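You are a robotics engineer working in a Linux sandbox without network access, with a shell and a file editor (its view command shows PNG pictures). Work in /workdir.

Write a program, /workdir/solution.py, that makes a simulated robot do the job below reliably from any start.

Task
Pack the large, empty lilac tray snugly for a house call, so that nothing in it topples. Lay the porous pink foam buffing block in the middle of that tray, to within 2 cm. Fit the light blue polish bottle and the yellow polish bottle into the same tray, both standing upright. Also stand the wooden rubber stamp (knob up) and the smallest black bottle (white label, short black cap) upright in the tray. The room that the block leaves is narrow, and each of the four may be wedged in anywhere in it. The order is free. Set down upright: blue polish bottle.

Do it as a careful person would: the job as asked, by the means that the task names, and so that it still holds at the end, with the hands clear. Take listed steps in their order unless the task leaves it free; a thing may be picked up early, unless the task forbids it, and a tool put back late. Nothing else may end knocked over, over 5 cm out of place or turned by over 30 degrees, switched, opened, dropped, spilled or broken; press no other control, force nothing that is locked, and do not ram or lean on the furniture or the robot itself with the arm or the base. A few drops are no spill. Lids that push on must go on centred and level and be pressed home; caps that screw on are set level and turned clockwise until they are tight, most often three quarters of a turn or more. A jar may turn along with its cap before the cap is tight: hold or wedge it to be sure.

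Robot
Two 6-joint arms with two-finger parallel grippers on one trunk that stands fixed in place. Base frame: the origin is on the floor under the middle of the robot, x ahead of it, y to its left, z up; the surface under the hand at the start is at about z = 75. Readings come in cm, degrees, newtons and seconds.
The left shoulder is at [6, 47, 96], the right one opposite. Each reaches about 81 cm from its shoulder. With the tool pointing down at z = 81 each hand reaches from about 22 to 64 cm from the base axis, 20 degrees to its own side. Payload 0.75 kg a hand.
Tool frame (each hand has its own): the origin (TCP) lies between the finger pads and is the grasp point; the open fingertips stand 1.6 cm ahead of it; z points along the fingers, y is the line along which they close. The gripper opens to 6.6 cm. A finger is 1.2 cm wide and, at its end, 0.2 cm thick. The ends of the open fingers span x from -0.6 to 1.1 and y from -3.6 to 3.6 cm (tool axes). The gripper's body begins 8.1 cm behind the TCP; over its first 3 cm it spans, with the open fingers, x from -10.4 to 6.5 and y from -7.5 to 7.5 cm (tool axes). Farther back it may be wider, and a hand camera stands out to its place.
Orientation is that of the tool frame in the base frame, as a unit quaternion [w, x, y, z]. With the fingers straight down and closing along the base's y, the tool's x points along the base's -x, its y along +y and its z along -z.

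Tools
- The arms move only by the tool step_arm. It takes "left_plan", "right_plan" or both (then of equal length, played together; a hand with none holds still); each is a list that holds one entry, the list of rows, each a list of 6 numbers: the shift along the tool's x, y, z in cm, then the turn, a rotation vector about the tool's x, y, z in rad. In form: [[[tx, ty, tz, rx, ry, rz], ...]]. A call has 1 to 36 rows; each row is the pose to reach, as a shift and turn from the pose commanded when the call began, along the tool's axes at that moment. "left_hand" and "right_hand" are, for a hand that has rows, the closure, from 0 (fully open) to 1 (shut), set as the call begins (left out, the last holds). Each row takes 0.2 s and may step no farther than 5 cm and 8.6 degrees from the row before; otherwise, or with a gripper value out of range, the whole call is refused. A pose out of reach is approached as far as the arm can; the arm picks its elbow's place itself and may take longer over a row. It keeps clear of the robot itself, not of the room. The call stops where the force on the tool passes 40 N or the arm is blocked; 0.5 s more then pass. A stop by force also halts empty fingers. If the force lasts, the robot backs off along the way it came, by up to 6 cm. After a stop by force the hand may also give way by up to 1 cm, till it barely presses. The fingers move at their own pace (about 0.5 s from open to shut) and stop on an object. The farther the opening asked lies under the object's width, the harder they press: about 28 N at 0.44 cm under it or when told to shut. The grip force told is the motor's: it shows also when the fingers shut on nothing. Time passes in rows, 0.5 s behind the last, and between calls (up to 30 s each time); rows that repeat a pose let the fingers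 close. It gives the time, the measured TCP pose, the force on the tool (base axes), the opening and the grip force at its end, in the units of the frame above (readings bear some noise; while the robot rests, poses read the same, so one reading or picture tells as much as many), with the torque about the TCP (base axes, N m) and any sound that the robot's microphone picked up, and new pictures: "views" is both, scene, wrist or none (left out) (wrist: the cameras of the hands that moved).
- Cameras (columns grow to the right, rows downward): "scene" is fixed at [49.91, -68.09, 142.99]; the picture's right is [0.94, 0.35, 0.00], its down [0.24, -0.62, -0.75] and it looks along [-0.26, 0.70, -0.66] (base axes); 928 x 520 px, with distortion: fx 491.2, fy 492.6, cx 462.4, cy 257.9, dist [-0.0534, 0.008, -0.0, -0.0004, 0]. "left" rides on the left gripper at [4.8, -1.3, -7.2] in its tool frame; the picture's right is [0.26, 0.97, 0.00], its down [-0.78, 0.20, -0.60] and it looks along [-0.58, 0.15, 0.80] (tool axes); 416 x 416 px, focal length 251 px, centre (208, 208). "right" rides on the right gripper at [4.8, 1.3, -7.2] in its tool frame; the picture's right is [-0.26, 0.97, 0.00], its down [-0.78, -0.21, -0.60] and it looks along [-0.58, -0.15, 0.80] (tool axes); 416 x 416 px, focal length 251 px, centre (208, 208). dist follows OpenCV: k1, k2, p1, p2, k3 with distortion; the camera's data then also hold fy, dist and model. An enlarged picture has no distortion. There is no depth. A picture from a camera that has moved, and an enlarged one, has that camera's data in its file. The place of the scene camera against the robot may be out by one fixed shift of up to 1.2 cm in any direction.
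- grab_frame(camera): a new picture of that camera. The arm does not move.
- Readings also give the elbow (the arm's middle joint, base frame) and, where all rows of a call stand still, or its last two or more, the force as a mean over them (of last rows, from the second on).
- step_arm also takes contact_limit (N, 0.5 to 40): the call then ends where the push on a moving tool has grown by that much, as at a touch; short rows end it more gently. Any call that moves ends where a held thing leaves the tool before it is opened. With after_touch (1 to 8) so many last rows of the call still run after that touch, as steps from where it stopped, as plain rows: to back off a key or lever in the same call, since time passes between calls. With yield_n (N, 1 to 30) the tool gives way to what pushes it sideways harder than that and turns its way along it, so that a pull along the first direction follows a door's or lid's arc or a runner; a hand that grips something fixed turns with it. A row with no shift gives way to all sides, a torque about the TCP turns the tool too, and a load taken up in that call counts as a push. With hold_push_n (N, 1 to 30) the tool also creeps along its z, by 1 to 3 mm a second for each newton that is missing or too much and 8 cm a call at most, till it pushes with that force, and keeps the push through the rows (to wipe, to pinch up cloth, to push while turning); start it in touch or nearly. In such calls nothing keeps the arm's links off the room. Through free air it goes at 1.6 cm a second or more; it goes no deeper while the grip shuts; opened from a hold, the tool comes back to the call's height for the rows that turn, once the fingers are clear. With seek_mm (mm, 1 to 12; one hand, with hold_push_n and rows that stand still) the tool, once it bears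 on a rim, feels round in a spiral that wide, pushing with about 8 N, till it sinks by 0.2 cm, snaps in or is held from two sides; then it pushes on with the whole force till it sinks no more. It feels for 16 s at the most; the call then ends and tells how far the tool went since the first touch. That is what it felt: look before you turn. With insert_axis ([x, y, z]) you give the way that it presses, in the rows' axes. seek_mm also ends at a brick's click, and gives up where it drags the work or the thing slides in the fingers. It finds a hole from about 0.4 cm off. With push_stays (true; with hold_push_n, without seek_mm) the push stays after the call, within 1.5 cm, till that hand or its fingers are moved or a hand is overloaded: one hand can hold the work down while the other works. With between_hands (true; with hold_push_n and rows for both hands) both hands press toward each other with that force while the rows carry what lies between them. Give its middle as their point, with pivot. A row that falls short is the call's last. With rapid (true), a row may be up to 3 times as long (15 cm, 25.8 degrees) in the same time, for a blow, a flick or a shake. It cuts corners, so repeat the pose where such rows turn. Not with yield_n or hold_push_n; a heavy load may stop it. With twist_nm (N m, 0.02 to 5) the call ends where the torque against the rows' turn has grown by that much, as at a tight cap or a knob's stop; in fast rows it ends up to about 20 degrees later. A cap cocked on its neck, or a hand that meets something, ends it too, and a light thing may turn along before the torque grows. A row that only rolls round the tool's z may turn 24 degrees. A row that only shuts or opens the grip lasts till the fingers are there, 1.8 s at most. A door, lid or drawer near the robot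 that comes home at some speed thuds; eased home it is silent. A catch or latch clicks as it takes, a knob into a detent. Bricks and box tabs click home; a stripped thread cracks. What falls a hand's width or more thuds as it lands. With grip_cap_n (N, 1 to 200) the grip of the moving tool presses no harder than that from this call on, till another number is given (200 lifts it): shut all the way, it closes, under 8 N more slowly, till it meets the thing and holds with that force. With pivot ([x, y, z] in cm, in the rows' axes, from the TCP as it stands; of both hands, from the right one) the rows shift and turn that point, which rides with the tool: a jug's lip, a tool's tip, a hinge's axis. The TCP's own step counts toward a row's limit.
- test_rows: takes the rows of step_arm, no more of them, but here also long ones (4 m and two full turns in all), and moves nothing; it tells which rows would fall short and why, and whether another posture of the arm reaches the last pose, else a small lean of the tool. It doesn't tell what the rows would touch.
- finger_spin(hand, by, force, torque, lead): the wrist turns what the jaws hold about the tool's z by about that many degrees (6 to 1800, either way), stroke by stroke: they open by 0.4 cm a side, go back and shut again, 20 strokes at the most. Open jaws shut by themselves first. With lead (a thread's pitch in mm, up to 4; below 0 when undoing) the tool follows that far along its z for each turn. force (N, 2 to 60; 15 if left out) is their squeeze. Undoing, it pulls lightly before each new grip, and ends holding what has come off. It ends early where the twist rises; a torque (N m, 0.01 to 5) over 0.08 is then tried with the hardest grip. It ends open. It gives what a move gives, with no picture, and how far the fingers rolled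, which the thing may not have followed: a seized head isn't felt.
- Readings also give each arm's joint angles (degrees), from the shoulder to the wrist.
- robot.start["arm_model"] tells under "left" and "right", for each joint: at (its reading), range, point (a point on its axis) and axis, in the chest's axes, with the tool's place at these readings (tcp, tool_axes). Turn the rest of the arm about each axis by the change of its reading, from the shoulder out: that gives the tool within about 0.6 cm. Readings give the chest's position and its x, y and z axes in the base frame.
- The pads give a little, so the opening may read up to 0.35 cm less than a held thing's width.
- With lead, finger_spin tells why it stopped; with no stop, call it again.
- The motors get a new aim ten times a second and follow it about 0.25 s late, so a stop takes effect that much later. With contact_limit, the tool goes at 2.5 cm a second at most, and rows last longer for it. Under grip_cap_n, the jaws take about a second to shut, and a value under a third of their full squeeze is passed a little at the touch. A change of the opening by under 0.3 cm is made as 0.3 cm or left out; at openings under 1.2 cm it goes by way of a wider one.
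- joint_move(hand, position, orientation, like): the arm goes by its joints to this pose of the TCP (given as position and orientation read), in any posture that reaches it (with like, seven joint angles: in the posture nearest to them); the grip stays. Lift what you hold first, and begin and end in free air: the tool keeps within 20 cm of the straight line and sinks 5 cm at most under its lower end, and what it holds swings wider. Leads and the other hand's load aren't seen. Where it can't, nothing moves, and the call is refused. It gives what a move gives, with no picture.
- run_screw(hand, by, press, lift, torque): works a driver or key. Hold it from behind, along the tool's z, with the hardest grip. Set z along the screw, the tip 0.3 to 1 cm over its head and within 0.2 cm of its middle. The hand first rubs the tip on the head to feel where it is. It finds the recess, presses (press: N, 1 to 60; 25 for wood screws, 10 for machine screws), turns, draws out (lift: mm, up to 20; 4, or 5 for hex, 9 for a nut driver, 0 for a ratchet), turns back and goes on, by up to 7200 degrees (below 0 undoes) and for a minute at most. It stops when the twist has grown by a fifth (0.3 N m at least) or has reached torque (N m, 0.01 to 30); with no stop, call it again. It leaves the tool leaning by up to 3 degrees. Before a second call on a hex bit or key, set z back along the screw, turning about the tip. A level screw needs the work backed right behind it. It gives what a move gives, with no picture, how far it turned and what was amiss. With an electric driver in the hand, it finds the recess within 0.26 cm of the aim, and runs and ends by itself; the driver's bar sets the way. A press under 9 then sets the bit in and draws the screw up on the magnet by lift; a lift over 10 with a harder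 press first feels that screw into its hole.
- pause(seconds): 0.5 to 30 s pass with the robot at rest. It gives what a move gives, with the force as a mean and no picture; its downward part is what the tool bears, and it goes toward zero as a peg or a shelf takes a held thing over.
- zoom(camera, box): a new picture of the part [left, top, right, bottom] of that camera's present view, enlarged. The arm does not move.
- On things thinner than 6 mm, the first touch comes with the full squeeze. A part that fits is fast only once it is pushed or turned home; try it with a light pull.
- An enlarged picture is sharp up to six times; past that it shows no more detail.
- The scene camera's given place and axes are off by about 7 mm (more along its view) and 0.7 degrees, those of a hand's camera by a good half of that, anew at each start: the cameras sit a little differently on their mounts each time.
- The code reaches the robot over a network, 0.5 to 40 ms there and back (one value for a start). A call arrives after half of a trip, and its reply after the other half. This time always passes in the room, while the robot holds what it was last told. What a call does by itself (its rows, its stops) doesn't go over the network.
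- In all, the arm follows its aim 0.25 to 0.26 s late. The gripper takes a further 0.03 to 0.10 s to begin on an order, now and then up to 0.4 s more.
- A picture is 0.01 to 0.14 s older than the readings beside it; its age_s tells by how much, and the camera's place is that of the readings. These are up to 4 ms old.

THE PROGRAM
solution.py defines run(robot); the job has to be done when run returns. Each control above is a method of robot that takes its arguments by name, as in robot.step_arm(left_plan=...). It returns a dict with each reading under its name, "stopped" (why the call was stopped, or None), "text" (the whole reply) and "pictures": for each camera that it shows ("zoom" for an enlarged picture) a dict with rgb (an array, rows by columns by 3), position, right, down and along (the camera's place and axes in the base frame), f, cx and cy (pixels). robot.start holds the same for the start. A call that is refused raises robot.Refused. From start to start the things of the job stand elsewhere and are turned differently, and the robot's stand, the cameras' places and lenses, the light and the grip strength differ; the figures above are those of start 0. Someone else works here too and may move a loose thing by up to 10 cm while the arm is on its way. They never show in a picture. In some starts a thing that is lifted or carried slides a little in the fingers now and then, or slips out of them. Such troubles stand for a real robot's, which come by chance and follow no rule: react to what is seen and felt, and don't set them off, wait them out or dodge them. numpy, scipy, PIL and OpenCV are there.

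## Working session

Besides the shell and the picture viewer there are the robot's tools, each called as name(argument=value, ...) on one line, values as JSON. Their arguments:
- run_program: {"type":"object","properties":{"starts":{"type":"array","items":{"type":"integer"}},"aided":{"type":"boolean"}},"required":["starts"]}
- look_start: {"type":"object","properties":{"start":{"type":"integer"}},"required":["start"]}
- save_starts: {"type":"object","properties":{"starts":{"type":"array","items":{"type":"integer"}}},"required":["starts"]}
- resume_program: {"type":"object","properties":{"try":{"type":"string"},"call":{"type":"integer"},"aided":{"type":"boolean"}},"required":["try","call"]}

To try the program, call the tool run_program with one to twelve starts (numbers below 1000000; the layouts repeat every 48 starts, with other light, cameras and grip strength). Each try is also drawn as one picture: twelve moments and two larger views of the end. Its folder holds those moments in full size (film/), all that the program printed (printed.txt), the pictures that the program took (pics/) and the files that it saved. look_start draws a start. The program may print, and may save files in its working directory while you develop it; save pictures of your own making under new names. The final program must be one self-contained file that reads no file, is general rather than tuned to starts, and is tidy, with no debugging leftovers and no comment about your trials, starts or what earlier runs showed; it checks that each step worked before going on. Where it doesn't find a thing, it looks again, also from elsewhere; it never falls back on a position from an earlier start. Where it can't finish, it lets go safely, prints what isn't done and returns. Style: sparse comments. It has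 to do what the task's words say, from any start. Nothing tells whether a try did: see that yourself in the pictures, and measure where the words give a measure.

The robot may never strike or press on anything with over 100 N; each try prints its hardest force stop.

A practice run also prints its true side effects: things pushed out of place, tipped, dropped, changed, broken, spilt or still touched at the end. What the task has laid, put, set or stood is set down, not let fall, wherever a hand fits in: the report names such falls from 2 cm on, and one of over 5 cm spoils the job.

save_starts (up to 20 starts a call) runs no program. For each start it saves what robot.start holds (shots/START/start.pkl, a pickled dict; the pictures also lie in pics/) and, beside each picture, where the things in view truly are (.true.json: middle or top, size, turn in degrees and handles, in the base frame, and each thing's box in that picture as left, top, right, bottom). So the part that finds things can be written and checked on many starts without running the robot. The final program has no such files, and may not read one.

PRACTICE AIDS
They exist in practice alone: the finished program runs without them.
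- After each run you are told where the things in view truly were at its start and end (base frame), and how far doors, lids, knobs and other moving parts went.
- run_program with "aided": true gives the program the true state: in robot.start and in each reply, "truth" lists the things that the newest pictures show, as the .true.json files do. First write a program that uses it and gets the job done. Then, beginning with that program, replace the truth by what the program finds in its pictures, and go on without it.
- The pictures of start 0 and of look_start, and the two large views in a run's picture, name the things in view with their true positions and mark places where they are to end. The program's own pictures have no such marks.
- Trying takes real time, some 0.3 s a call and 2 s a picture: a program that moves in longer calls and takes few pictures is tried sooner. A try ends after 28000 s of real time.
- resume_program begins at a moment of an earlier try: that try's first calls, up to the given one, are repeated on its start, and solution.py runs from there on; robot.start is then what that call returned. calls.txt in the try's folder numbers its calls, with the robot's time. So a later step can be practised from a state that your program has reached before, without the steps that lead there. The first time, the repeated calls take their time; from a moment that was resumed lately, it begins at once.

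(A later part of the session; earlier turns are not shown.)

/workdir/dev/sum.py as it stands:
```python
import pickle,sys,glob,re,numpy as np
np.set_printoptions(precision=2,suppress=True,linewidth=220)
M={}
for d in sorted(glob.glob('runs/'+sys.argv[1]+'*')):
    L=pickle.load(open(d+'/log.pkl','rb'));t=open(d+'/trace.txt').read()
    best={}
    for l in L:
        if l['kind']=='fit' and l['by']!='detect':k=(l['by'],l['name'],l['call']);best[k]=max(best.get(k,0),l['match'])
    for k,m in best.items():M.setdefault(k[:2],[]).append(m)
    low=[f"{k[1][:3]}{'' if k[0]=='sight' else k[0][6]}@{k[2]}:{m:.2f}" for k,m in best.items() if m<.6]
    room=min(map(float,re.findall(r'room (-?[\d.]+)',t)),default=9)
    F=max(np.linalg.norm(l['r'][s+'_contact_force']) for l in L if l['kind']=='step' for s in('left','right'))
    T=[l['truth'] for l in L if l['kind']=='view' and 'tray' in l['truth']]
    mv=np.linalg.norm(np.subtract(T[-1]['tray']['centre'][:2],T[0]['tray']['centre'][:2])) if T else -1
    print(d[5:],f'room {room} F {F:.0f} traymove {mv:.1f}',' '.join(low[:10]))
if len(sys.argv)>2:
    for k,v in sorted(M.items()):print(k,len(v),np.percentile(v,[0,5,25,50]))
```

run_program(starts=[86765,26217,34850,84439,18119,6408,36011,65238,11916,83537,32883,22011], aided=true)

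```text
start 86765: the program ran to its end; ended at 318 s after 208 calls; force stops 0; side effects: none; picture: runs/023_start86765/film.png
truly, at the start (base frame, cm): buffing block middle [32.8, -20.3, 76.2], turned 0.0 degrees; swab tray top [27.2, -6.2, 75.4], turned 16.0 degrees; primer bottle middle [32.0, 27.0, 77.4], turned -90.0 degrees; rubber stamp middle [42.4, -30.2, 78.3], turned -71.0 degrees; sky polish bottle middle [40.0, 18.0, 77.4], turned -90.0 degrees; lemon polish bottle middle [40.0, -18.0, 77.4], turned -90.0 degrees; lemon brush cap middle [40.0, -18.0, 78.9], turned -90.0 degrees; practice nail middle [50.5, -31.9, 78.6], turned 0.0 degrees; practice nail middle [51.1, -26.7, 78.6], turned 0.0 degrees; practice nail middle [50.5, -21.5, 78.6], turned 0.0 degrees; sky brush cap middle [40.0, 18.0, 78.9], turned -90.0 degrees; practice nail middle [51.1, -37.1, 78.6], turned 0.0 degrees; pink nail stand middle [50.5, -31.9, 76.8], turned 0.0 degrees; silver nail stand middle [51.1, -26.7, 76.8], turned 0.0 degrees; gold nail stand middle [50.5, -21.5, 76.8], turned 0.0 degrees; black nail stand middle [51.1, -37.1, 76.8], turned 0.0 degrees
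truly, at the end (base frame, cm): buffing block middle [27.2, -5.1, 76.6], turned 27.0 degrees; swab tray top [27.2, -6.1, 75.4], turned 16.0 degrees; primer bottle middle [23.0, -4.5, 77.8], turned -76.0 degrees; rubber stamp middle [24.5, -9.6, 78.7], turned -75.0 degrees; sky polish bottle middle [27.6, -8.6, 77.8], turned -92.0 degrees; lemon polish bottle middle [30.9, -7.0, 77.8], turned -76.0 degrees; ninety second button middle [52.0, 39.0, 85.0], slid to -0.0 (shut 0.0, open 0.2); sixty second button middle [52.0, 43.0, 85.0], slid to -0.0 (shut 0.0, open 0.2); thirty second button middle [52.0, 47.0, 85.0], slid to -0.0 (shut 0.0, open 0.2); practice nail middle [51.1, -37.1, 78.6], turned 0.0 degrees; practice nail middle [50.5, -31.9, 78.6], turned 0.0 degrees; black nail stand middle [51.1, -37.1, 76.8], turned 0.0 degrees; practice nail middle [51.1, -26.7, 78.6], turned 0.0 degrees; pink nail stand middle [50.5, -31.9, 76.8], turned 0.0 degrees; sky brush cap middle [27.6, -8.6, 79.3], turned -92.0 degrees; gel curing lamp middle [57.5, 43.0, 80.0], turned -90.0 degrees
truly, parts that move: sixty second button slides from 0 (shut) to 2 (open) mm: -0 at the start, -0 to -0 on the way, -0 at the end; thirty second button slides from 0 (shut) to 2 (open) mm: -0 at the start, -0 to -0 on the way, -0 at the end; rhinestone box lid turns from 0 (shut) to 115 (open) degrees: -0 at the start, -0 to -0 on the way, -0 at the end; ninety second button slides from 0 (shut) to 2 (open) mm: -0 at the start, -0 to -0 on the way, -0 at the end
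Trying again: the buffing block is no longer under the hand
All five things are in the tray.
[208] END real 717s

start 26217: the program ran to its end; ended at 366 s after 219 calls; force stops 0; side effects: none; picture: runs/023_start26217/film.png
truly, at the start (base frame, cm): buffing block middle [32.1, -22.9, 76.2], turned 0.0 degrees; swab tray top [31.2, 7.3, 75.4], turned -82.0 degrees; primer bottle middle [32.0, 27.0, 77.4], turned -90.0 degrees; rubber stamp middle [41.4, -36.1, 78.3], turned 132.0 degrees; sky polish bottle middle [40.0, 18.0, 77.4], turned -90.0 degrees; lemon polish bottle middle [40.0, -18.0, 77.4], turned -90.0 degrees; lemon brush cap middle [40.0, -18.0, 78.9], turned -90.0 degrees; sky brush cap middle [40.0, 18.0, 78.9], turned -90.0 degrees; practice nail middle [50.5, -21.5, 78.6], turned 0.0 degrees; primer brush cap middle [32.0, 27.0, 78.7], turned -90.0 degrees; practice nail middle [51.1, -26.7, 78.6], turned 0.0 degrees; gold nail stand middle [50.5, -21.5, 76.8], turned 0.0 degrees; swab tray middle [31.2, 7.3, 75.9], turned -82.0 degrees; practice nail middle [50.5, -31.9, 78.6], turned 0.0 degrees; silver nail stand middle [51.1, -26.7, 76.8], turned 0.0 degrees; pink nail stand middle [50.5, -31.9, 76.8], turned 0.0 degrees
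truly, at the end (base frame, cm): buffing block middle [32.3, 7.4, 76.6], turned 110.0 degrees; swab tray top [31.2, 7.3, 75.4], turned -82.0 degrees; primer bottle middle [33.5, 11.4, 77.8], turned -117.0 degrees; rubber stamp middle [28.2, 10.3, 78.7], turned -82.0 degrees; sky polish bottle middle [29.0, 7.2, 77.8], turned -99.0 degrees; lemon polish bottle middle [30.1, 4.0, 77.8], turned -79.0 degrees; ninety second button middle [52.0, 39.0, 85.0], slid to -0.0 (shut 0.0, open 0.2); sixty second button middle [52.0, 43.0, 85.0], slid to -0.0 (shut 0.0, open 0.2); thirty second button middle [52.0, 47.0, 85.0], slid to -0.0 (shut 0.0, open 0.2); practice nail middle [51.1, -37.1, 78.6], turned 0.0 degrees; practice nail middle [50.5, -31.9, 78.6], turned 0.0 degrees; primer brush cap middle [33.5, 11.4, 79.1], turned -117.0 degrees; black nail stand middle [51.1, -37.1, 76.8], turned 0.0 degrees; practice nail middle [51.1, -26.7, 78.6], turned 0.0 degrees; pink nail stand middle [50.5, -31.9, 76.8], turned 0.0 degrees; gel curing lamp middle [57.5, 43.0, 80.0], turned -90.0 degrees
truly, parts that move: ninety second button slides from 0 (shut) to 2 (open) mm: -0 at the start, -0 to -0 on the way, -0 at the end; sixty second button slides from 0 (shut) to 2 (open) mm: -0 at the start, -0 to -0 on the way, -0 at the end; thirty second button slides from 0 (shut) to 2 (open) mm: -0 at the start, -0 to -0 on the way, -0 at the end; rhinestone box lid turns from 0 (shut) to 115 (open) degrees: -0 at the start, -0 to -0 on the way, -0 at the end
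Trying again: the right arm was stopped: stopped in row 10 (right hand): the held thing left the tool; the commanded pose is now the measured one
Trying again: the right arm was stopped: stopped in row 6 (right hand): the held thing left the tool; the commanded pose is now the measured one
All five things are in the tray.
[219] END real 778s

start 34850: the program ran to its end; ended at 382 s after 235 calls; force stops 0; side effects: none; picture: runs/023_start34850/film.png
truly, at the start (base frame, cm): buffing block middle [26.8, -4.1, 76.2], turned 0.0 degrees; swab tray top [38.5, 9.9, 75.4], turned 171.0 degrees; primer bottle middle [32.0, 32.0, 77.4], turned -90.0 degrees; rubber stamp middle [29.8, -20.7, 78.3], turned 19.0 degrees; sky polish bottle middle [40.0, 23.0, 77.4], turned -90.0 degrees; lemon polish bottle middle [40.0, -13.0, 77.4], turned -90.0 degrees; primer brush cap middle [32.0, 32.0, 78.7], turned -90.0 degrees; sky brush cap middle [40.0, 23.0, 78.9], turned -90.0 degrees; ninety second button middle [52.0, 44.0, 85.0], slid to -0.0 (shut 0.0, open 0.2); lemon brush cap middle [40.0, -13.0, 78.9], turned -90.0 degrees; swab tray middle [38.5, 9.9, 75.9], turned 171.0 degrees; gel curing lamp middle [57.5, 48.0, 80.0], turned -90.0 degrees; practice nail middle [50.5, -16.5, 78.6], turned 0.0 degrees; practice nail middle [51.1, -21.7, 78.6], turned 0.0 degrees; gold nail stand middle [50.5, -16.5, 76.8], turned 0.0 degrees; quilted arm rest middle [60.8, 8.4, 77.2]
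truly, at the end (base frame, cm): buffing block middle [38.6, 8.6, 76.6], turned -21.0 degrees; swab tray top [38.6, 9.7, 75.4], turned 171.0 degrees; primer bottle middle [34.5, 7.4, 77.8], turned -93.0 degrees; rubber stamp middle [35.3, 13.0, 78.7], turned 82.0 degrees; sky polish bottle middle [38.7, 12.0, 77.8], turned -124.0 degrees; lemon polish bottle middle [42.2, 11.0, 77.8], turned -9.0 degrees; practice nail middle [51.1, -32.1, 78.6], turned 0.0 degrees; practice nail middle [50.5, -26.9, 78.6], turned 0.0 degrees; emery board middle [48.8, -49.5, 75.2], turned -88.0 degrees; black nail stand middle [51.1, -32.1, 76.8], turned 0.0 degrees; sky brush cap middle [38.7, 12.0, 79.3], turned -124.0 degrees; pink nail stand middle [50.5, -26.9, 76.8], turned 0.0 degrees; practice nail middle [51.1, -21.7, 78.6], turned 0.0 degrees; lemon brush cap middle [42.2, 11.0, 79.3], turned -9.0 degrees; primer brush cap middle [34.5, 7.4, 79.1], turned -93.0 degrees; silver nail stand middle [51.1, -21.7, 76.8], turned 0.0 degrees
truly, parts that move: ninety second button slides from 0 (shut) to 2 (open) mm: -0 at the start, -0 to -0 on the way, -0 at the end
All five things are in the tray.
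[235] END real 864s

start 84439: the program ran to its end; ended at 314 s after 200 calls; force stops 0; side effects: none; picture: runs/023_start84439/film.png
truly, at the start (base frame, cm): buffing block middle [31.4, -14.1, 76.2], turned 0.0 degrees; swab tray top [32.0, 2.7, 75.4], turned -114.0 degrees; primer bottle middle [32.0, 22.0, 77.4], turned -90.0 degrees; rubber stamp middle [25.0, -21.9, 78.3], turned -5.0 degrees; sky polish bottle middle [40.0, 13.0, 77.4], turned -90.0 degrees; lemon polish bottle middle [40.0, -23.0, 77.4], turned -90.0 degrees; lemon brush cap middle [40.0, -23.0, 78.9], turned -90.0 degrees; primer brush cap middle [32.0, 22.0, 78.7], turned -90.0 degrees; sky brush cap middle [40.0, 13.0, 78.9], turned -90.0 degrees; practice nail middle [50.5, -26.5, 78.6], turned 0.0 degrees; swab tray middle [32.0, 2.7, 75.9], turned -114.0 degrees; gold nail stand middle [50.5, -26.5, 76.8], turned 0.0 degrees; practice nail middle [51.1, -31.7, 78.6], turned 0.0 degrees; silver nail stand middle [51.1, -31.7, 76.8], turned 0.0 degrees; practice nail middle [50.5, -36.9, 78.6], turned 0.0 degrees; pink nail stand middle [50.5, -36.9, 76.8], turned 0.0 degrees
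truly, at the end (base frame, cm): buffing block middle [33.0, 2.2, 76.6], turned 78.0 degrees; swab tray top [32.1, 2.8, 75.4], turned -113.0 degrees; primer bottle middle [36.4, 5.2, 77.8], turned -83.0 degrees; rubber stamp middle [30.8, 7.0, 78.7], turned -112.0 degrees; sky polish bottle middle [30.3, 3.8, 77.8], turned -115.0 degrees; lemon polish bottle middle [29.3, 0.5, 77.8], turned -44.0 degrees; practice nail middle [50.5, -36.9, 78.6], turned 0.0 degrees; practice nail middle [51.1, -42.1, 78.6], turned 0.0 degrees; practice nail middle [51.1, -31.7, 78.6], turned 0.0 degrees; pink nail stand middle [50.5, -36.9, 76.8], turned 0.0 degrees; practice nail middle [50.5, -26.5, 78.6], turned 0.0 degrees; black nail stand middle [51.1, -42.1, 76.8], turned 0.0 degrees; gel curing lamp middle [57.5, 38.0, 80.0], turned -90.0 degrees; silver nail stand middle [51.1, -31.7, 76.8], turned 0.0 degrees; gold nail stand middle [50.5, -26.5, 76.8], turned 0.0 degrees; emery board middle [48.8, -59.5, 75.2], turned -88.0 degrees
truly, parts that move: sixty second button slides from 0 (shut) to 2 (open) mm: -0 at the start, -0 to -0 on the way, -0 at the end; thirty second button slides from 0 (shut) to 2 (open) mm: -0 at the start, -0 to -0 on the way, -0 at the end; ninety second button slides from 0 (shut) to 2 (open) mm: -0 at the start, -0 to -0 on the way, -0 at the end; filter drawer slides from 0 (shut) to 125 (open) mm: -0 at the start, -0 to -0 on the way, -0 at the end
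All five things are in the tray.
[200] END real 725s

start 18119: the program ran to its end; ended at 319 s after 214 calls; force stops 0; side effects: none; picture: runs/023_start18119/film.png
truly, at the start (base frame, cm): buffing block middle [36.0, -3.0, 76.2], turned 0.0 degrees; swab tray top [40.5, 7.7, 75.4], turned 59.0 degrees; primer bottle middle [32.0, 32.0, 77.4], turned -90.0 degrees; rubber stamp middle [38.3, -19.0, 78.3], turned 81.0 degrees; sky polish bottle middle [40.0, 23.0, 77.4], turned -90.0 degrees; lemon polish bottle middle [40.0, -13.0, 77.4], turned -90.0 degrees; lemon brush cap middle [40.0, -13.0, 78.9], turned -90.0 degrees; sky brush cap middle [40.0, 23.0, 78.9], turned -90.0 degrees; primer brush cap middle [32.0, 32.0, 78.7], turned -90.0 degrees; practice nail middle [50.5, -16.5, 78.6], turned 0.0 degrees; swab tray middle [40.5, 7.7, 75.9], turned 59.0 degrees; gold nail stand middle [50.5, -16.5, 76.8], turned 0.0 degrees; practice nail middle [51.1, -21.7, 78.6], turned 0.0 degrees; silver nail stand middle [51.1, -21.7, 76.8], turned 0.0 degrees; practice nail middle [50.5, -26.9, 78.6], turned 0.0 degrees; ninety second button middle [52.0, 44.0, 85.0], slid to -0.0 (shut 0.0, open 0.2)
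truly, at the end (base frame, cm): buffing block middle [41.5, 7.0, 76.6], turned -109.0 degrees; swab tray top [40.6, 7.6, 75.4], turned 59.0 degrees; primer bottle middle [45.2, 9.3, 77.8], turned -83.0 degrees; rubber stamp middle [40.0, 12.0, 78.7], turned 58.0 degrees; sky polish bottle middle [38.9, 8.9, 77.8], turned -125.0 degrees; lemon polish bottle middle [37.7, 5.8, 77.8], turned -41.0 degrees; ninety second button middle [52.0, 44.0, 85.0], slid to -0.0 (shut 0.0, open 0.2); practice nail middle [51.1, -32.1, 78.6], turned 0.0 degrees; practice nail middle [50.5, -26.9, 78.6], turned 0.0 degrees; emery board middle [48.8, -49.5, 75.2], turned -88.0 degrees; black nail stand middle [51.1, -32.1, 76.8], turned 0.0 degrees; pink nail stand middle [50.5, -26.9, 76.8], turned 0.0 degrees; gel curing lamp middle [57.5, 48.0, 80.0], turned -90.0 degrees; practice nail middle [51.1, -21.7, 78.6], turned 0.0 degrees; sky brush cap middle [38.9, 8.9, 79.3], turned -125.0 degrees; silver nail stand middle [51.1, -21.7, 76.8], turned 0.0 degrees
truly, parts that move: ninety second button slides from 0 (shut) to 2 (open) mm: -0 at the start, -0 to -0 on the way, -0 at the end
All five things are in the tray.
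[214] END real 716s

start 6408: the program ran to its end; ended at 304 s after 185 calls; force stops 0; side effects: none; picture: runs/023_start6408/film.png
truly, at the start (base frame, cm): buffing block middle [27.7, -19.9, 76.2], turned 0.0 degrees; swab tray top [27.8, -3.6, 75.4], turned -77.0 degrees; primer bottle middle [32.0, 27.0, 77.4], turned -90.0 degrees; rubber stamp middle [35.2, -16.7, 78.3], turned 38.0 degrees; sky polish bottle middle [40.0, 18.0, 77.4], turned -90.0 degrees; lemon polish bottle middle [40.0, -18.0, 77.4], turned -90.0 degrees; sky brush cap middle [40.0, 18.0, 78.9], turned -90.0 degrees; lemon brush cap middle [40.0, -18.0, 78.9], turned -90.0 degrees; primer brush cap middle [32.0, 27.0, 78.7], turned -90.0 degrees; swab tray middle [27.8, -3.6, 75.9], turned -77.0 degrees; practice nail middle [50.5, -21.5, 78.6], turned 0.0 degrees; practice nail middle [51.1, -26.7, 78.6], turned 0.0 degrees; gold nail stand middle [50.5, -21.5, 76.8], turned 0.0 degrees; quilted arm rest middle [60.8, 3.4, 77.2]; practice nail middle [50.5, -31.9, 78.6], turned 0.0 degrees; ninety second button middle [52.0, 39.0, 85.0], slid to -0.0 (shut 0.0, open 0.2)
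truly, at the end (base frame, cm): buffing block middle [28.8, -3.2, 76.6], turned 92.0 degrees; swab tray top [27.9, -3.4, 75.4], turned -77.0 degrees; primer bottle middle [31.5, -6.4, 77.8], turned -70.0 degrees; rubber stamp middle [26.3, -7.5, 78.7], turned 103.0 degrees; sky polish bottle middle [25.9, -4.2, 77.8], turned -70.0 degrees; lemon polish bottle middle [25.4, -0.6, 77.8], turned -60.0 degrees; ninety second button middle [52.0, 39.0, 85.0], slid to -0.0 (shut 0.0, open 0.2); sixty second button middle [52.0, 43.0, 85.0], slid to -0.0 (shut 0.0, open 0.2); thirty second button middle [52.0, 47.0, 85.0], slid to -0.0 (shut 0.0, open 0.2); practice nail middle [51.1, -37.1, 78.6], turned 0.0 degrees; practice nail middle [50.5, -31.9, 78.6], turned 0.0 degrees; black nail stand middle [51.1, -37.1, 76.8], turned 0.0 degrees; practice nail middle [51.1, -26.7, 78.6], turned 0.0 degrees; pink nail stand middle [50.5, -31.9, 76.8], turned 0.0 degrees; emery board middle [48.8, -54.5, 75.2], turned -88.0 degrees; gel curing lamp middle [57.5, 43.0, 80.0], turned -90.0 degrees
truly, parts that move: ninety second button slides from 0 (shut) to 2 (open) mm: -0 at the start, -0 to -0 on the way, -0 at the end; sixty second button slides from 0 (shut) to 2 (open) mm: -0 at the start, -0 to -0 on the way, -0 at the end; thirty second button slides from 0 (shut) to 2 (open) mm: -0 at the start, -0 to -0 on the way, -0 at the end
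All five things are in the tray.
[185] END real 713s

start 36011: the program ran to its end; ended at 318 s after 193 calls; force stops 0; side effects: none; picture: runs/023_start36011/film.png
truly, at the start (base frame, cm): buffing block middle [26.2, -12.4, 76.2], turned 0.0 degrees; swab tray top [27.4, -0.4, 75.4], turned 106.0 degrees; primer bottle middle [32.0, 22.0, 77.4], turned -90.0 degrees; rubber stamp middle [33.8, -28.5, 78.3], turned 176.0 degrees; sky polish bottle middle [40.0, 13.0, 77.4], turned -90.0 degrees; lemon polish bottle middle [40.0, -23.0, 77.4], turned -90.0 degrees; sky brush cap middle [40.0, 13.0, 78.9], turned -90.0 degrees; primer brush cap middle [32.0, 22.0, 78.7], turned -90.0 degrees; ninety second button middle [52.0, 34.0, 85.0], slid to -0.0 (shut 0.0, open 0.2); swab tray middle [27.4, -0.4, 75.9], turned 106.0 degrees; sixty second button middle [52.0, 38.0, 85.0], slid to -0.0 (shut 0.0, open 0.2); thirty second button middle [52.0, 42.0, 85.0], slid to -0.0 (shut 0.0, open 0.2); quilted arm rest middle [60.8, -1.6, 77.2]; gel curing lamp middle [57.5, 38.0, 80.0], turned -90.0 degrees; lemon brush cap middle [40.0, -23.0, 78.9], turned -90.0 degrees; gel jar lid middle [75.4, 8.4, 78.9], turned -90.0 degrees
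truly, at the end (base frame, cm): buffing block middle [26.5, -0.5, 76.6], turned -62.0 degrees; swab tray top [27.5, -0.3, 75.4], turned 106.0 degrees; primer bottle middle [25.8, -4.9, 77.8], turned -132.0 degrees; rubber stamp middle [30.9, -3.1, 78.7], turned -73.0 degrees; sky polish bottle middle [29.9, 0.1, 77.8], turned -88.0 degrees; lemon polish bottle middle [28.3, 3.3, 77.8], turned 6.0 degrees; sixty second button middle [52.0, 38.0, 85.0], slid to -0.0 (shut 0.0, open 0.2); thirty second button middle [52.0, 42.0, 85.0], slid to -0.0 (shut 0.0, open 0.2); ninety second button middle [52.0, 34.0, 85.0], slid to -0.0 (shut 0.0, open 0.2); practice nail middle [50.5, -36.9, 78.6], turned 0.0 degrees; practice nail middle [51.1, -42.1, 78.6], turned 0.0 degrees; practice nail middle [51.1, -31.7, 78.6], turned 0.0 degrees; pink nail stand middle [50.5, -36.9, 76.8], turned 0.0 degrees; practice nail middle [50.5, -26.5, 78.6], turned 0.0 degrees; black nail stand middle [51.1, -42.1, 76.8], turned 0.0 degrees; silver nail stand middle [51.1, -31.7, 76.8], turned 0.0 degrees
truly, parts that move: ninety second button slides from 0 (shut) to 2 (open) mm: -0 at the start, -0 to -0 on the way, -0 at the end; sixty second button slides from 0 (shut) to 2 (open) mm: -0 at the start, -0 to -0 on the way, -0 at the end; thirty second button slides from 0 (shut) to 2 (open) mm: -0 at the start, -0 to -0 on the way, -0 at the end; filter drawer slides from 0 (shut) to 125 (open) mm: 0 at the start, 0 to 0 on the way, 0 at the end
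All five things are in the tray.
[193] END real 718s

start 65238: the program ran to its end; ended at 283 s after 183 calls; force stops 0; side effects: none; picture: runs/023_start65238/film.png
truly, at the start (base frame, cm): buffing block middle [39.0, -22.8, 76.2], turned 0.0 degrees; swab tray top [35.5, 0.7, 75.4], turned -141.0 degrees; primer bottle middle [37.0, 27.0, 77.4], turned -90.0 degrees; rubber stamp middle [34.8, -38.9, 78.3], turned 124.0 degrees; sky polish bottle middle [45.0, 18.0, 77.4], turned -90.0 degrees; lemon polish bottle middle [45.0, -18.0, 77.4], turned -90.0 degrees; lemon brush cap middle [45.0, -18.0, 78.9], turned -90.0 degrees; swab tray middle [35.5, 0.7, 75.9], turned -141.0 degrees; sky brush cap middle [45.0, 18.0, 78.9], turned -90.0 degrees; practice nail middle [55.5, -21.5, 78.6], turned 0.0 degrees; primer brush cap middle [37.0, 27.0, 78.7], turned -90.0 degrees; practice nail middle [56.1, -26.7, 78.6], turned 0.0 degrees; gold nail stand middle [55.5, -21.5, 76.8], turned 0.0 degrees; practice nail middle [55.5, -31.9, 78.6], turned 0.0 degrees; silver nail stand middle [56.1, -26.7, 76.8], turned 0.0 degrees; pink nail stand middle [55.5, -31.9, 76.8], turned 0.0 degrees
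truly, at the end (base frame, cm): buffing block middle [36.3, 0.1, 76.6], turned 27.0 degrees; swab tray top [35.6, 0.8, 75.4], turned -141.0 degrees; primer bottle middle [34.6, -4.0, 77.8], turned -69.0 degrees; rubber stamp middle [31.1, 0.6, 78.7], turned 128.0 degrees; sky polish bottle middle [34.0, 2.3, 77.8], turned -112.0 degrees; lemon polish bottle middle [36.9, 4.3, 77.8], turned -38.0 degrees; ninety second button middle [57.0, 39.0, 85.0], slid to -0.0 (shut 0.0, open 0.2); sixty second button middle [57.0, 43.0, 85.0], slid to -0.0 (shut 0.0, open 0.2); thirty second button middle [57.0, 47.0, 85.0], slid to -0.0 (shut 0.0, open 0.2); practice nail middle [56.1, -37.1, 78.6], turned 0.0 degrees; practice nail middle [55.5, -31.9, 78.6], turned 0.0 degrees; black nail stand middle [56.1, -37.1, 76.8], turned 0.0 degrees; practice nail middle [56.1, -26.7, 78.6], turned 0.0 degrees; pink nail stand middle [55.5, -31.9, 76.8], turned 0.0 degrees; emery board middle [53.8, -54.5, 75.2], turned -88.0 degrees; practice nail middle [55.5, -21.5, 78.6], turned 0.0 degrees
truly, parts that move: ninety second button slides from 0 (shut) to 2 (open) mm: -0 at the start, -0 to -0 on the way, -0 at the end; sixty second button slides from 0 (shut) to 2 (open) mm: -0 at the start, -0 to -0 on the way, -0 at the end; thirty second button slides from 0 (shut) to 2 (open) mm: -0 at the start, -0 to -0 on the way, -0 at the end; rhinestone box lid turns from 0 (shut) to 115 (open) degrees: -0 at the start, -0 to -0 on the way, -0 at the end
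All five things are in the tray.
[183] END real 658s

start 11916: the program ran to its end; ended at 464 s after 260 calls; force stops 0; side effects: primer bottle tipped; primer bottle was dropped, not set down; picture: runs/023_start11916/film.png
truly, at the start (base frame, cm): buffing block middle [26.7, -23.1, 76.2], turned 0.0 degrees; swab tray top [32.9, -7.0, 75.4], turned -12.0 degrees; primer bottle middle [27.0, 27.0, 77.4], turned -90.0 degrees; rubber stamp middle [20.5, -34.8, 78.3], turned 20.0 degrees; sky polish bottle middle [35.0, 18.0, 77.4], turned -90.0 degrees; lemon polish bottle middle [35.0, -18.0, 77.4], turned -90.0 degrees; sky brush cap middle [35.0, 18.0, 78.9], turned -90.0 degrees; swab tray middle [32.9, -7.0, 75.9], turned -12.0 degrees; lemon brush cap middle [35.0, -18.0, 78.9], turned -90.0 degrees; practice nail middle [45.5, -31.9, 78.6], turned 0.0 degrees; practice nail middle [46.1, -26.7, 78.6], turned 0.0 degrees; practice nail middle [46.1, -37.1, 78.6], turned 0.0 degrees; practice nail middle [45.5, -21.5, 78.6], turned 0.0 degrees; quilted arm rest middle [55.8, 3.4, 77.2]; pink nail stand middle [45.5, -31.9, 76.8], turned 0.0 degrees; primer brush cap middle [27.0, 27.0, 78.7], turned -90.0 degrees
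truly, at the end (base frame, cm): buffing block middle [33.4, -6.2, 76.6], turned 0.0 degrees; swab tray top [33.1, -7.1, 75.4], turned -13.0 degrees; primer bottle middle [23.4, 28.6, 75.9], turned -115.0 degrees; rubber stamp middle [29.2, -9.1, 78.7], turned -13.0 degrees; sky polish bottle middle [32.4, -9.7, 77.8], turned -147.0 degrees; lemon polish bottle middle [36.0, -9.3, 77.8], turned -109.0 degrees; ninety second button middle [47.0, 39.0, 85.0], slid to -0.0 (shut 0.0, open 0.2); sixty second button middle [47.0, 43.0, 85.0], slid to -0.0 (shut 0.0, open 0.2); thirty second button middle [47.0, 47.0, 85.0], slid to -0.0 (shut 0.0, open 0.2); primer brush cap middle [22.3, 29.2, 75.9], turned -115.0 degrees; practice nail middle [46.1, -37.1, 78.6], turned 0.0 degrees; practice nail middle [45.5, -31.9, 78.6], turned 0.0 degrees; black nail stand middle [46.1, -37.1, 76.8], turned 0.0 degrees; practice nail middle [46.1, -26.7, 78.6], turned 0.0 degrees; gel curing lamp middle [52.5, 43.0, 80.0], turned -90.0 degrees; pink nail stand middle [45.5, -31.9, 76.8], turned 0.0 degrees
truly, parts that move: ninety second button slides from 0 (shut) to 2 (open) mm: -0 at the start, -0 to -0 on the way, -0 at the end; sixty second button slides from 0 (shut) to 2 (open) mm: -0 at the start, -0 to -0 on the way, -0 at the end; thirty second button slides from 0 (shut) to 2 (open) mm: -0 at the start, -0 to -0 on the way, -0 at the end
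Trying again: the left arm was stopped: stopped in row 6 (left hand): the held thing left the tool; the commanded pose is now the measured one
Trying again: the blue bottle has met something on its way down
Trying again: the left arm was stopped: stopped in row 8 (left hand): the held thing left the tool; the commanded pose is now the measured one
Trying again: there is no way to move the black bottle
Trying again: there is no way to move the black bottle
Trying again: there is no way to move the black bottle
Trying again: there is no way to move the black bottle
Trying again: there is no way to move the black bottle
Trying again: there is no way to move the black bottle
Not packed: black bottle.
[260] END real 957s

start 83537: the program ran to its end; ended at 341 s after 226 calls; force stops 0; side effects: none; picture: runs/023_start83537/film.png
truly, at the start (base frame, cm): buffing block middle [25.6, -23.8, 76.2], turned 0.0 degrees; swab tray top [38.8, -4.2, 75.4], turned 99.0 degrees; primer bottle middle [32.0, 22.0, 77.4], turned -90.0 degrees; rubber stamp middle [39.4, -37.5, 78.3], turned 112.0 degrees; sky polish bottle middle [40.0, 13.0, 77.4], turned -90.0 degrees; lemon polish bottle middle [40.0, -23.0, 77.4], turned -90.0 degrees; sky brush cap middle [40.0, 13.0, 78.9], turned -90.0 degrees; primer brush cap middle [32.0, 22.0, 78.7], turned -90.0 degrees; lemon brush cap middle [40.0, -23.0, 78.9], turned -90.0 degrees; swab tray middle [38.8, -4.2, 75.9], turned 99.0 degrees; practice nail middle [50.5, -26.5, 78.6], turned 0.0 degrees; ninety second button middle [52.0, 34.0, 85.0], slid to -0.0 (shut 0.0, open 0.2); practice nail middle [51.1, -31.7, 78.6], turned 0.0 degrees; gold nail stand middle [50.5, -26.5, 76.8], turned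 0.0 degrees; sixty second button middle [52.0, 38.0, 85.0], slid to -0.0 (shut 0.0, open 0.2); practice nail middle [50.5, -36.9, 78.6], turned 0.0 degrees
truly, at the end (base frame, cm): buffing block middle [39.9, -3.7, 76.6], turned -92.0 degrees; swab tray top [38.9, -4.1, 75.4], turned 100.0 degrees; primer bottle middle [42.5, -7.2, 77.8], turned -158.0 degrees; rubber stamp middle [36.8, -8.1, 78.7], turned -170.0 degrees; sky polish bottle middle [36.8, -4.8, 77.8], turned -122.0 degrees; lemon polish bottle middle [36.8, -1.2, 77.8], turned -82.0 degrees; thirty second button middle [52.0, 42.0, 85.0], slid to -0.0 (shut 0.0, open 0.2); sixty second button middle [52.0, 38.0, 85.0], slid to -0.0 (shut 0.0, open 0.2); ninety second button middle [52.0, 34.0, 85.0], slid to -0.0 (shut 0.0, open 0.2); practice nail middle [50.5, -36.9, 78.6], turned 0.0 degrees; practice nail middle [51.1, -42.1, 78.6], turned 0.0 degrees; practice nail middle [51.1, -31.7, 78.6], turned 0.0 degrees; pink nail stand middle [50.5, -36.9, 76.8], turned 0.0 degrees; practice nail middle [50.5, -26.5, 78.6], turned 0.0 degrees; black nail stand middle [51.1, -42.1, 76.8], turned 0.0 degrees; silver nail stand middle [51.1, -31.7, 76.8], turned 0.0 degrees
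truly, parts that move: ninety second button slides from 0 (shut) to 2 (open) mm: -0 at the start, -0 to -0 on the way, -0 at the end; sixty second button slides from 0 (shut) to 2 (open) mm: -0 at the start, -0 to -0 on the way, -0 at the end; thirty second button slides from 0 (shut) to 2 (open) mm: -0 at the start, -0 to -0 on the way, -0 at the end; rhinestone box lid turns from 0 (shut) to 115 (open) degrees: -0 at the start, -0 to -0 on the way, -0 at the end
All five things are in the tray.
[226] END real 791s

start 32883: the program ran to its end; ended at 380 s after 255 calls; force stops 0; side effects: none; picture: runs/023_start32883/film.png
truly, at the start (base frame, cm): buffing block middle [33.2, -15.3, 76.2], turned 0.0 degrees; swab tray top [33.8, 11.6, 75.4], turned 150.0 degrees; primer bottle middle [37.0, 27.0, 77.4], turned -90.0 degrees; rubber stamp middle [27.2, -23.4, 78.3], turned 48.0 degrees; sky polish bottle middle [45.0, 18.0, 77.4], turned -90.0 degrees; lemon polish bottle middle [45.0, -18.0, 77.4], turned -90.0 degrees; primer brush cap middle [37.0, 27.0, 78.7], turned -90.0 degrees; lemon brush cap middle [45.0, -18.0, 78.9], turned -90.0 degrees; sky brush cap middle [45.0, 18.0, 78.9], turned -90.0 degrees; swab tray middle [33.8, 11.6, 75.9], turned 150.0 degrees; practice nail middle [55.5, -21.5, 78.6], turned 0.0 degrees; ninety second button middle [57.0, 39.0, 85.0], slid to -0.0 (shut 0.0, open 0.2); gold nail stand middle [55.5, -21.5, 76.8], turned 0.0 degrees; practice nail middle [56.1, -26.7, 78.6], turned 0.0 degrees; silver nail stand middle [56.1, -26.7, 76.8], turned 0.0 degrees; practice nail middle [55.5, -31.9, 78.6], turned 0.0 degrees
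truly, at the end (base frame, cm): buffing block middle [34.5, 12.3, 76.6], turned 162.0 degrees; swab tray top [33.9, 11.5, 75.4], turned 151.0 degrees; primer bottle middle [32.1, 15.7, 77.8], turned -104.0 degrees; rubber stamp middle [29.6, 10.7, 78.7], turned 151.0 degrees; sky polish bottle middle [32.7, 9.6, 77.8], turned -75.0 degrees; lemon polish bottle middle [36.0, 8.3, 77.8], turned 1.0 degrees; primer brush cap middle [32.1, 15.7, 79.1], turned -104.0 degrees; sky brush cap middle [32.7, 9.6, 79.3], turned -75.0 degrees; practice nail middle [56.1, -37.1, 78.6], turned 0.0 degrees; practice nail middle [55.5, -31.9, 78.6], turned 0.0 degrees; lemon brush cap middle [36.0, 8.3, 79.3], turned 1.0 degrees; black nail stand middle [56.1, -37.1, 76.8], turned 0.0 degrees; practice nail middle [56.1, -26.7, 78.6], turned 0.0 degrees; pink nail stand middle [55.5, -31.9, 76.8], turned 0.0 degrees; swab tray middle [33.9, 11.5, 75.9], turned 151.0 degrees; emery board middle [53.8, -54.5, 75.2], turned -88.0 degrees
truly, parts that move: ninety second button slides from 0 (shut) to 2 (open) mm: -0 at the start, -0 to -0 on the way, -0 at the end; sixty second button slides from 0 (shut) to 2 (open) mm: -0 at the start, -0 to -0 on the way, -0 at the end
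All five things are in the tray.
[255] END real 805s

start 22011: the program ran to its end; ended at 643 s after 295 calls; force stops 0; side effects: none; picture: runs/023_start22011/film.png
truly, at the start (base frame, cm): buffing block middle [33.4, -11.6, 76.2], turned 0.0 degrees; swab tray top [27.4, -0.3, 75.4], turned -78.0 degrees; primer bottle middle [32.0, 22.0, 77.4], turned -90.0 degrees; rubber stamp middle [32.3, -29.6, 78.3], turned -156.0 degrees; sky polish bottle middle [40.0, 13.0, 77.4], turned -90.0 degrees; lemon polish bottle middle [40.0, -23.0, 77.4], turned -90.0 degrees; sky brush cap middle [40.0, 13.0, 78.9], turned -90.0 degrees; primer brush cap middle [32.0, 22.0, 78.7], turned -90.0 degrees; lemon brush cap middle [40.0, -23.0, 78.9], turned -90.0 degrees; swab tray middle [27.4, -0.3, 75.9], turned -78.0 degrees; practice nail middle [50.5, -26.5, 78.6], turned 0.0 degrees; practice nail middle [51.1, -31.7, 78.6], turned 0.0 degrees; gold nail stand middle [50.5, -26.5, 76.8], turned 0.0 degrees; practice nail middle [50.5, -36.9, 78.6], turned 0.0 degrees; silver nail stand middle [51.1, -31.7, 76.8], turned 0.0 degrees; quilted arm rest middle [60.8, -1.6, 77.2]
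truly, at the end (base frame, cm): buffing block middle [26.5, -0.6, 76.6], turned 113.0 degrees; swab tray top [27.5, -0.2, 75.4], turned -78.0 degrees; primer bottle middle [32.0, 22.0, 77.4], turned -90.0 degrees; rubber stamp middle [31.0, -3.1, 78.7], turned -76.0 degrees; sky polish bottle middle [29.9, -0.2, 77.8], turned -103.0 degrees; lemon polish bottle middle [28.6, 3.2, 77.8], turned -64.0 degrees; primer brush cap middle [32.0, 22.0, 78.7], turned -90.0 degrees; sixty second button middle [52.0, 38.0, 85.0], slid to -0.0 (shut 0.0, open 0.2); practice nail middle [50.5, -36.9, 78.6], turned 0.0 degrees; practice nail middle [51.1, -42.1, 78.6], turned 0.0 degrees; practice nail middle [51.1, -31.7, 78.6], turned 0.0 degrees; pink nail stand middle [50.5, -36.9, 76.8], turned 0.0 degrees; practice nail middle [50.5, -26.5, 78.6], turned 0.0 degrees; black nail stand middle [51.1, -42.1, 76.8], turned 0.0 degrees; silver nail stand middle [51.1, -31.7, 76.8], turned 0.0 degrees; gel curing lamp middle [57.5, 38.0, 80.0], turned -90.0 degrees
truly, parts that move: sixty second button slides from 0 (shut) to 2 (open) mm: -0 at the start, -0 to -0 on the way, -0 at the end; thirty second button slides from 0 (shut) to 2 (open) mm: -0 at the start, -0 to -0 on the way, -0 at the end; filter drawer slides from 0 (shut) to 125 (open) mm: -0 at the start, -0 to -0 on the way, -0 at the end; ninety second button slides from 0 (shut) to 2 (open) mm: -0 at the start, -0 to -0 on the way, -0 at the end
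Trying again: the black bottle is not to be seen from above
Trying again: the black bottle is not to be seen from above
Trying again: the black bottle is not to be seen from above
Trying again: the black bottle is not to be seen from above
Trying again: the black bottle is not to be seen from above
Trying again: the black bottle is not to be seen from above
Trying again: the black bottle is not to be seen from above
Trying again: the black bottle is not to be seen from above
Not packed: black bottle.
[295] END real 1054s
```

```bash
cd /workdir; cp -r src src_023; python dev/sum.py 023 | cut -c1-250; echo; grep -n "PLAN black" runs/023_start22011/trace.txt | head -3; awk '/PLAN black/{f=1} f' runs/023_start22011/trace.txt | head -50 | cut -c1-200
```

```text
023_start11916 room 0.29 F 26 traymove 0.2 
023_start18119 room 0.3 F 24 traymove 0.1 
023_start22011 room 0.27 F 22 traymove 0.1 
023_start26217 room 0.3 F 29 traymove 0.0 stal@171:0.59
023_start32883 room 0.34 F 24 traymove 0.1 
023_start34850 room 0.31 F 26 traymove 0.2 blup@180:0.46
023_start36011 room 0.32 F 21 traymove 0.1 blup@106:0.60
023_start6408 room 0.31 F 25 traymove 0.2 bufp@61:0.58 whol@174:0.58 whol@176:0.58
023_start65238 room 0.3 F 28 traymove 0.1 
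023_start83537 room 0.31 F 24 traymove 0.1 bufp@95:0.58
023_start84439 room 0.28 F 27 traymove 0.1 stal@136:0.59 stal@138:0.60 stal@140:0.55 whol@140:0.53 blup@140:0.41 stal@142:0.57 whol@142:0.48 blup@142:0.41 whol@144:0.41 blup@144:0.46
023_start86765 room 0.32 F 26 traymove 0.1 buf@25:0.00 bufp@78:0.59 blal@181:0.48 blal@183:0.58

292:[156   239s] PLAN black bottle left at [33.07 23.49 75.  ] tilt 22 reach/roll [30.56 -0.79] spot None there [49.8  -0.83]
296:[159   252s] PLAN black bottle left at [32.06 22.12 75.  ] tilt 22 reach/roll [29.82  0.55] spot None there [49.8  -0.83]
299:[161   259s] PLAN black bottle left at [33.12 23.42 75.  ] tilt 22 reach/roll [30.64 -0.79] spot None there [49.8  -0.83]
[156   239s] PLAN black bottle left at [33.07 23.49 75.  ] tilt 22 reach/roll [30.56 -0.79] spot None there [49.8  -0.83]
[157   247s]   move r [ 27.99 -39.95 104.  ] miss [-0.24 -0.12  0.35] w 6.6
[158   252s]   move l [32.08 28.21 87.5 ] miss [-0.23 -0.35 -0.43] w 6.56
[159   252s]    fit sight black bottle m=0.94 n=64 d [-1.61 -1.74  0.53] rot [-1.8  2.9  0. ]
[159   252s] PLAN black bottle left at [32.06 22.12 75.  ] tilt 22 reach/roll [29.82  0.55] spot None there [49.8  -0.83]
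[160   259s]   move l [27.48 23.62 87.5 ] miss [ 0.24 -0.03  0.59] w 6.56
[161   259s]    fit sight black bottle m=0.89 n=61 d [1.65 1.57 0.14] rot [ 1.2 -2.6  0. ]
[161   259s] PLAN black bottle left at [33.12 23.42 75.  ] tilt 22 reach/roll [30.64 -0.79] spot None there [49.8  -0.83]
[162   265s]   move l [32.13 28.14 87.5 ] miss [-0.35 -0.04 -0.69] w 6.56
[163   265s]    fit sight black bottle m=0.95 n=64 d [-1.62 -1.65  0.29] rot [-1.6  2.6  0. ]
[163   265s] PLAN black bottle left at [32.02 22.09 75.  ] tilt 22 reach/roll [29.82  0.55] spot None there [51.36 -1.11]
[164   272s]   move l [27.44 23.59 87.5 ] miss [ 0.4  -0.16  0.72] w 6.56
[165   272s]    fit sight black bottle m=0.88 n=62 d [1.7  1.63 0.13] rot [ 1.3 -2.7  0. ]
[165   272s] PLAN black bottle left at [33.1  23.41 75.  ] tilt 22 reach/roll [30.63 -0.79] spot None there [49.8  -0.83]
[166   279s]   move l [32.11 28.12 87.5 ] miss [-0.25 -0.2  -0.51] w 6.56
[167   279s]    fit sight black bottle m=0.96 n=64 d [-1.65 -1.6   0.28] rot [-1.4  2.6  0. ]
[167   279s] TROUBLE the black bottle is not to be seen from above {'buf': ([26.5, -0.6, 76.6], 0), 'bla': ([32.0, 22.0, 77.4], 0), 'sta': ([31.0, -3.1, 78.7], 0), 'blu': ([29.9, -0.2, 77.8], 0), 'yel
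[168   281s]   move l [31.86 27.93 93.36] miss [-0.14  0.19  0.38] w 6.56
[171   288s]   move l [ 28.01  39.95 104.  ] miss [0.04 0.23 0.14] w 6.56
[172   291s]   move r [27.02 -1.82 90.5 ] miss [-0.14 -0.01 -0.97] w 6.6
[173   291s]    fit fit_filled whole m=0.71 n=381 d [-0.11 -0.29  0.06] rot [-0.7 -0.7 -0.1]
[173   291s]    fit sight tray m=0.97 d [-0.13 -0.31  0.07] rot [-0.7 -0.7 -0.1] doubt 0.060 0.005
[173   291s]    fit sight_packed buffing block m=0.91 n=138 d [ 0.02  0.01 -0.01] rot [-0.   0.  -0.1]
[173   291s]    fit sight_packed blue bottle m=0.68 n=66 d [-0.04  0.05 -0.  ] rot [-0. -0.  0.]
[173   291s]    fit sight_packed yellow bottle m=0.80 n=65 d [ 0.02  0.07 -0.  ] rot [ 0.  0. -0.]
[173   291s]    fit sight_packed stamp m=0.76 n=59 d [-0.05 -0.03 -0.  ] rot [-0.  -0.   3.2]
[173   291s]    room 0.33
[173   291s] PLAN black bottle left at [31.99 22.1  75.  ] tilt 22 reach/roll [29.79  0.55] spot None there [51.33 -1.11]
[174   298s]   move r [ 27.99 -39.95 104.  ] miss [-0.21 -0.37  0.09] w 6.6
[175   301s]   move l [27.41 23.6  87.5 ] miss [-0.01 -0.21 -0.3 ] w 6.56
[176   301s]    fit sight black bottle m=0.86 n=62 d [1.73 1.72 0.2 ] rot [ 1.7 -2.6  0. ]
[176   301s] PLAN black bottle left at [33.16 23.46 75.  ] tilt 22 reach/roll [30.65 -0.8 ] spot None there [51.33 -1.11]
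[177   308s]   move l [32.17 28.18 87.5 ] miss [-0.29 -0.24 -0.01] w 6.56
[178   308s]    fit sight black bottle m=0.95 n=63 d [-1.74 -1.71  0.25] rot [-1.6  2.8  0. ]
[178   308s] PLAN black bottle left at [32.01 22.09 75.  ] tilt 22 reach/roll [29.81  0.55] spot None there [51.33 -1.11]
[179   315s]   move l [27.42 23.59 87.5 ] miss [0.34 0.02 0.38] w 6.56
[180   315s]    fit sight black bottle m=0.90 n=62 d [1.74 1.69 0.14] rot [ 1.3 -2.7  0. ]
[180   315s] PLAN black bottle left at [33.14 23.48 75.  ] tilt 22 reach/roll [30.62 -0.8 ] spot None there [51.33 -1.11]
[181   321s]   move l [32.15 28.2  87.5 ] miss [-0.36 -0.15 -0.37] w 6.56
[182   321s]    fit sight black bottle m=0.94 n=64 d [-1.7  -1.68  0.3 ] rot [-1.4  2.7  0. ]
[182   321s] PLAN black bottle left at [32.01 22.09 75.  ] tilt 22 reach/roll [29.81  0.55] spot None there [51.33 -1.11]
[183   328s]   move l [27.43 23.6  87.5 ] miss [ 0.44 -0.09  0.5 ] w 6.56
[184   328s]    fit sight black bottle m=0.91 n=62 d [1.7 1.7 0.1] rot [ 1.6 -2.6 -0. ]
[184   328s] TROUBLE the black bottle is not to be seen from above {'buf': ([26.5, -0.6, 76.6], 0), 'bla': ([32.0, 22.0, 77.4], 0), 'sta': ([31.0, -3.1, 78.7], 0), 'blu': ([29.9, -0.2, 77.8], 0), 'yel
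[185   330s]   move l [27.86 23.51 94.65] miss [-0.05  0.01 -0.04] w 6.56
[188   335s]   move l [ 28.01  39.95 104.  ] miss [-0.15 -0.07  0.05] w 6.56
[189   339s]   move r [26.72 -1.96 90.5 ] miss [-0.42  0.18 -0.81] w 6.6
[190   339s]    fit fit_filled whole m=0.76 n=379 d [ 0.02 -0.07 -0.02] rot [-0.1 -0.4 -0.1]
[190   339s]    fit sight tray m=0.98 d [ 0.01 -0.08  0.  ] rot [-0.1 -0.4 -0.1] doubt 0.060 0.005
[190   339s]    fit sight_packed buffing block m=0.89 n=136 d [ 0.    0.01 -0.  ] rot [-0.  0. -0.]
```

```bash
cd /workdir; grep -E "PLAN|TROUBLE|DONE|detect" runs/023_start11916/trace.txt | cut -c1-330 | head -60
```

```text
[ 10    11s]    detect tray  0.79 [30.76 -7.53 75.01]
[ 13    33s]    detect buffing block  0.85 [ 26.72 -23.4   75.09]
[ 13    33s]    detect blue bottle  0.93 [35.23 17.61 75.01]
[ 13    33s]    detect yellow bottle  0.91 [ 35.01 -18.43  75.  ]
[ 13    33s]    detect stamp  0.73 [ 20.43 -35.08  74.99]
[ 13    33s]    detect black bottle  0.80 [27.15 26.74 74.99]
[ 13    33s] PLAN buffing block right at [ 26.72 -23.4   75.  ] tilt 0 reach/roll [31.58 -0.86] spot None there [49.01 -1.06]
[ 27    71s] PLAN buffing block right at [ 26.7  -23.2   84.59] tilt 1 reach/roll None spot None there [49.12 -1.04]
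[ 52    97s] DONE skew [array([0., 0., 0.]), array([-1.8, -1.7, -0. ])] shift [ 0.   -0.38] real 291s
[ 52    97s] PLAN blue bottle left at [35.23 17.61 75.  ] tilt 32 reach/roll [34.54 -0.94] spot None there [51.9   0.08]
[ 64   120s] TROUBLE the left arm was stopped: stopped in row 6 (left hand): the held thing left the tool; the commanded pose is now the measured one {'buf': ([33.3, -6.0, 76.6], 0), 'bla': ([27.0, 27.0, 77.4], 0), 'sta': ([20.5, -34.8, 78.3], 0), 'blu': ([34.9, 17.7, 77.4], 0), 'yel': ([35.0, -18.0, 77.4], 0), 'tra': ([32.9, -6
[ 70   133s] PLAN blue bottle left at [34.56 17.67 75.  ] tilt 32 reach/roll [32.75  0.75] spot None there [51.74  0.08]
[ 83   155s] PLAN blue bottle left at [34.94 17.17 84.92] tilt 32 reach/roll None spot None there [51.89 -0.21]
[105   179s] TROUBLE the blue bottle has met something on its way down {'buf': ([33.4, -6.2, 76.6], 0), 'bla': ([27.0, 27.0, 77.4], 0), 'sta': ([20.5, -34.8, 78.3], 0), 'blu': ([32.2, -9.7, 78.8], 2), 'yel': ([35.0, -18.0, 77.4], 0), 'tra': ([33.0, -7.1, 75.9], 0)}
[110   185s] PLAN blue bottle left at [28.56  0.53 83.48] tilt 32 reach/roll None spot None there [52.25 -0.19]
[133   209s] DONE skew [array([-2.2,  3.7,  0. ]), array([-1.5, -0.9,  0. ])] shift [ 0.13 -0.28] real 523s
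[133   209s] PLAN yellow bottle right at [ 35.36 -18.98  75.  ] tilt 0 reach/roll [41.1   0.05] spot None there [47.3 -0.4]
[136   217s] PLAN yellow bottle right at [ 35.13 -18.29  75.  ] tilt 0 reach/roll [41.41  0.03] spot None there [48.62 -0.39]
[148   232s] PLAN yellow bottle right at [ 35.11 -18.15  84.61] tilt 3 reach/roll None spot None there [48.58 -0.36]
[171   256s] DONE skew [array([-2.2,  3.7,  0. ]), array([-1.6, -1.8, -0. ])] shift [ 0.13 -0.33] real 635s
[171   256s] PLAN stamp right at [ 20.43 -35.08  75.  ] tilt 12 reach/roll [22.17  2.53] spot None there [46.04 -1.92]
[184   282s] PLAN stamp right at [ 20.43 -34.75  84.58] tilt 13 reach/roll None spot None there [44.45  1.43]
[207   306s] DONE skew [array([-2.2,  3.7,  0. ]), array([-0.9, -1.9, -0. ])] shift [ 0.13 -0.47] real 725s
[207   306s] PLAN black bottle left at [27.15 26.74 75.  ] tilt 22 reach/roll [28.34 -1.54] spot None there [49.27 -0.26]
[221   335s] TROUBLE the left arm was stopped: stopped in row 8 (left hand): the held thing left the tool; the commanded pose is now the measured one {'buf': ([33.4, -6.2, 76.6], 0), 'bla': ([23.4, 28.6, 75.9], 91), 'sta': ([29.2, -9.1, 78.7], 0), 'blu': ([32.4, -9.7, 77.8], 0), 'yel': ([36.0, -9.3, 77.8], 0), 'tra': ([33.1, -7.
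[226   347s] PLAN black bottle left at [26.75 27.16 75.  ] tilt 22 reach/roll [29.6  -1.79] spot None there [49.21 -0.25]
[230   359s]    detect black bottle  0.19 [27.64 31.55 75.11]
[230   359s]    detect black bottle lying 0.83 [24.81 27.78 75.13]
[230   359s] TROUBLE there is no way to move the black bottle {'buf': ([33.4, -6.2, 76.6], 0), 'bla': ([23.4, 28.6, 75.9], 91), 'sta': ([29.2, -9.1, 78.7], 0), 'blu': ([32.4, -9.7, 77.8], 0), 'yel': ([36.0, -9.3, 77.8], 0), 'tra': ([33.1, -7.1, 75.9], 0)}
[237   391s] TROUBLE there is no way to move the black bottle {'buf': ([33.4, -6.2, 76.6], 0), 'bla': ([23.4, 28.6, 75.9], 91), 'sta': ([29.2, -9.1, 78.7], 0), 'blu': ([32.4, -9.7, 77.8], 0), 'yel': ([36.0, -9.3, 77.8], 0), 'tra': ([33.1, -7.1, 75.9], 0)}
[241   404s] TROUBLE there is no way to move the black bottle {'buf': ([33.4, -6.2, 76.6], 0), 'bla': ([23.4, 28.6, 75.9], 91), 'sta': ([29.2, -9.1, 78.7], 0), 'blu': ([32.4, -9.7, 77.8], 0), 'yel': ([36.0, -9.3, 77.8], 0), 'tra': ([33.1, -7.1, 75.9], 0)}
[245   417s] TROUBLE there is no way to move the black bottle {'buf': ([33.4, -6.2, 76.6], 0), 'bla': ([23.4, 28.6, 75.9], 91), 'sta': ([29.2, -9.1, 78.7], 0), 'blu': ([32.4, -9.7, 77.8], 0), 'yel': ([36.0, -9.3, 77.8], 0), 'tra': ([33.1, -7.1, 75.9], 0)}
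[249   431s] TROUBLE there is no way to move the black bottle {'buf': ([33.4, -6.2, 76.6], 0), 'bla': ([23.4, 28.6, 75.9], 91), 'sta': ([29.2, -9.1, 78.7], 0), 'blu': ([32.4, -9.7, 77.8], 0), 'yel': ([36.0, -9.3, 77.8], 0), 'tra': ([33.1, -7.1, 75.9], 0)}
[253   445s] TROUBLE there is no way to move the black bottle {'buf': ([33.4, -6.2, 76.6], 0), 'bla': ([23.4, 28.6, 75.9], 91), 'sta': ([29.2, -9.1, 78.7], 0), 'blu': ([32.4, -9.7, 77.8], 0), 'yel': ([36.0, -9.3, 77.8], 0), 'tra': ([33.1, -7.1, 75.9], 0)}
```

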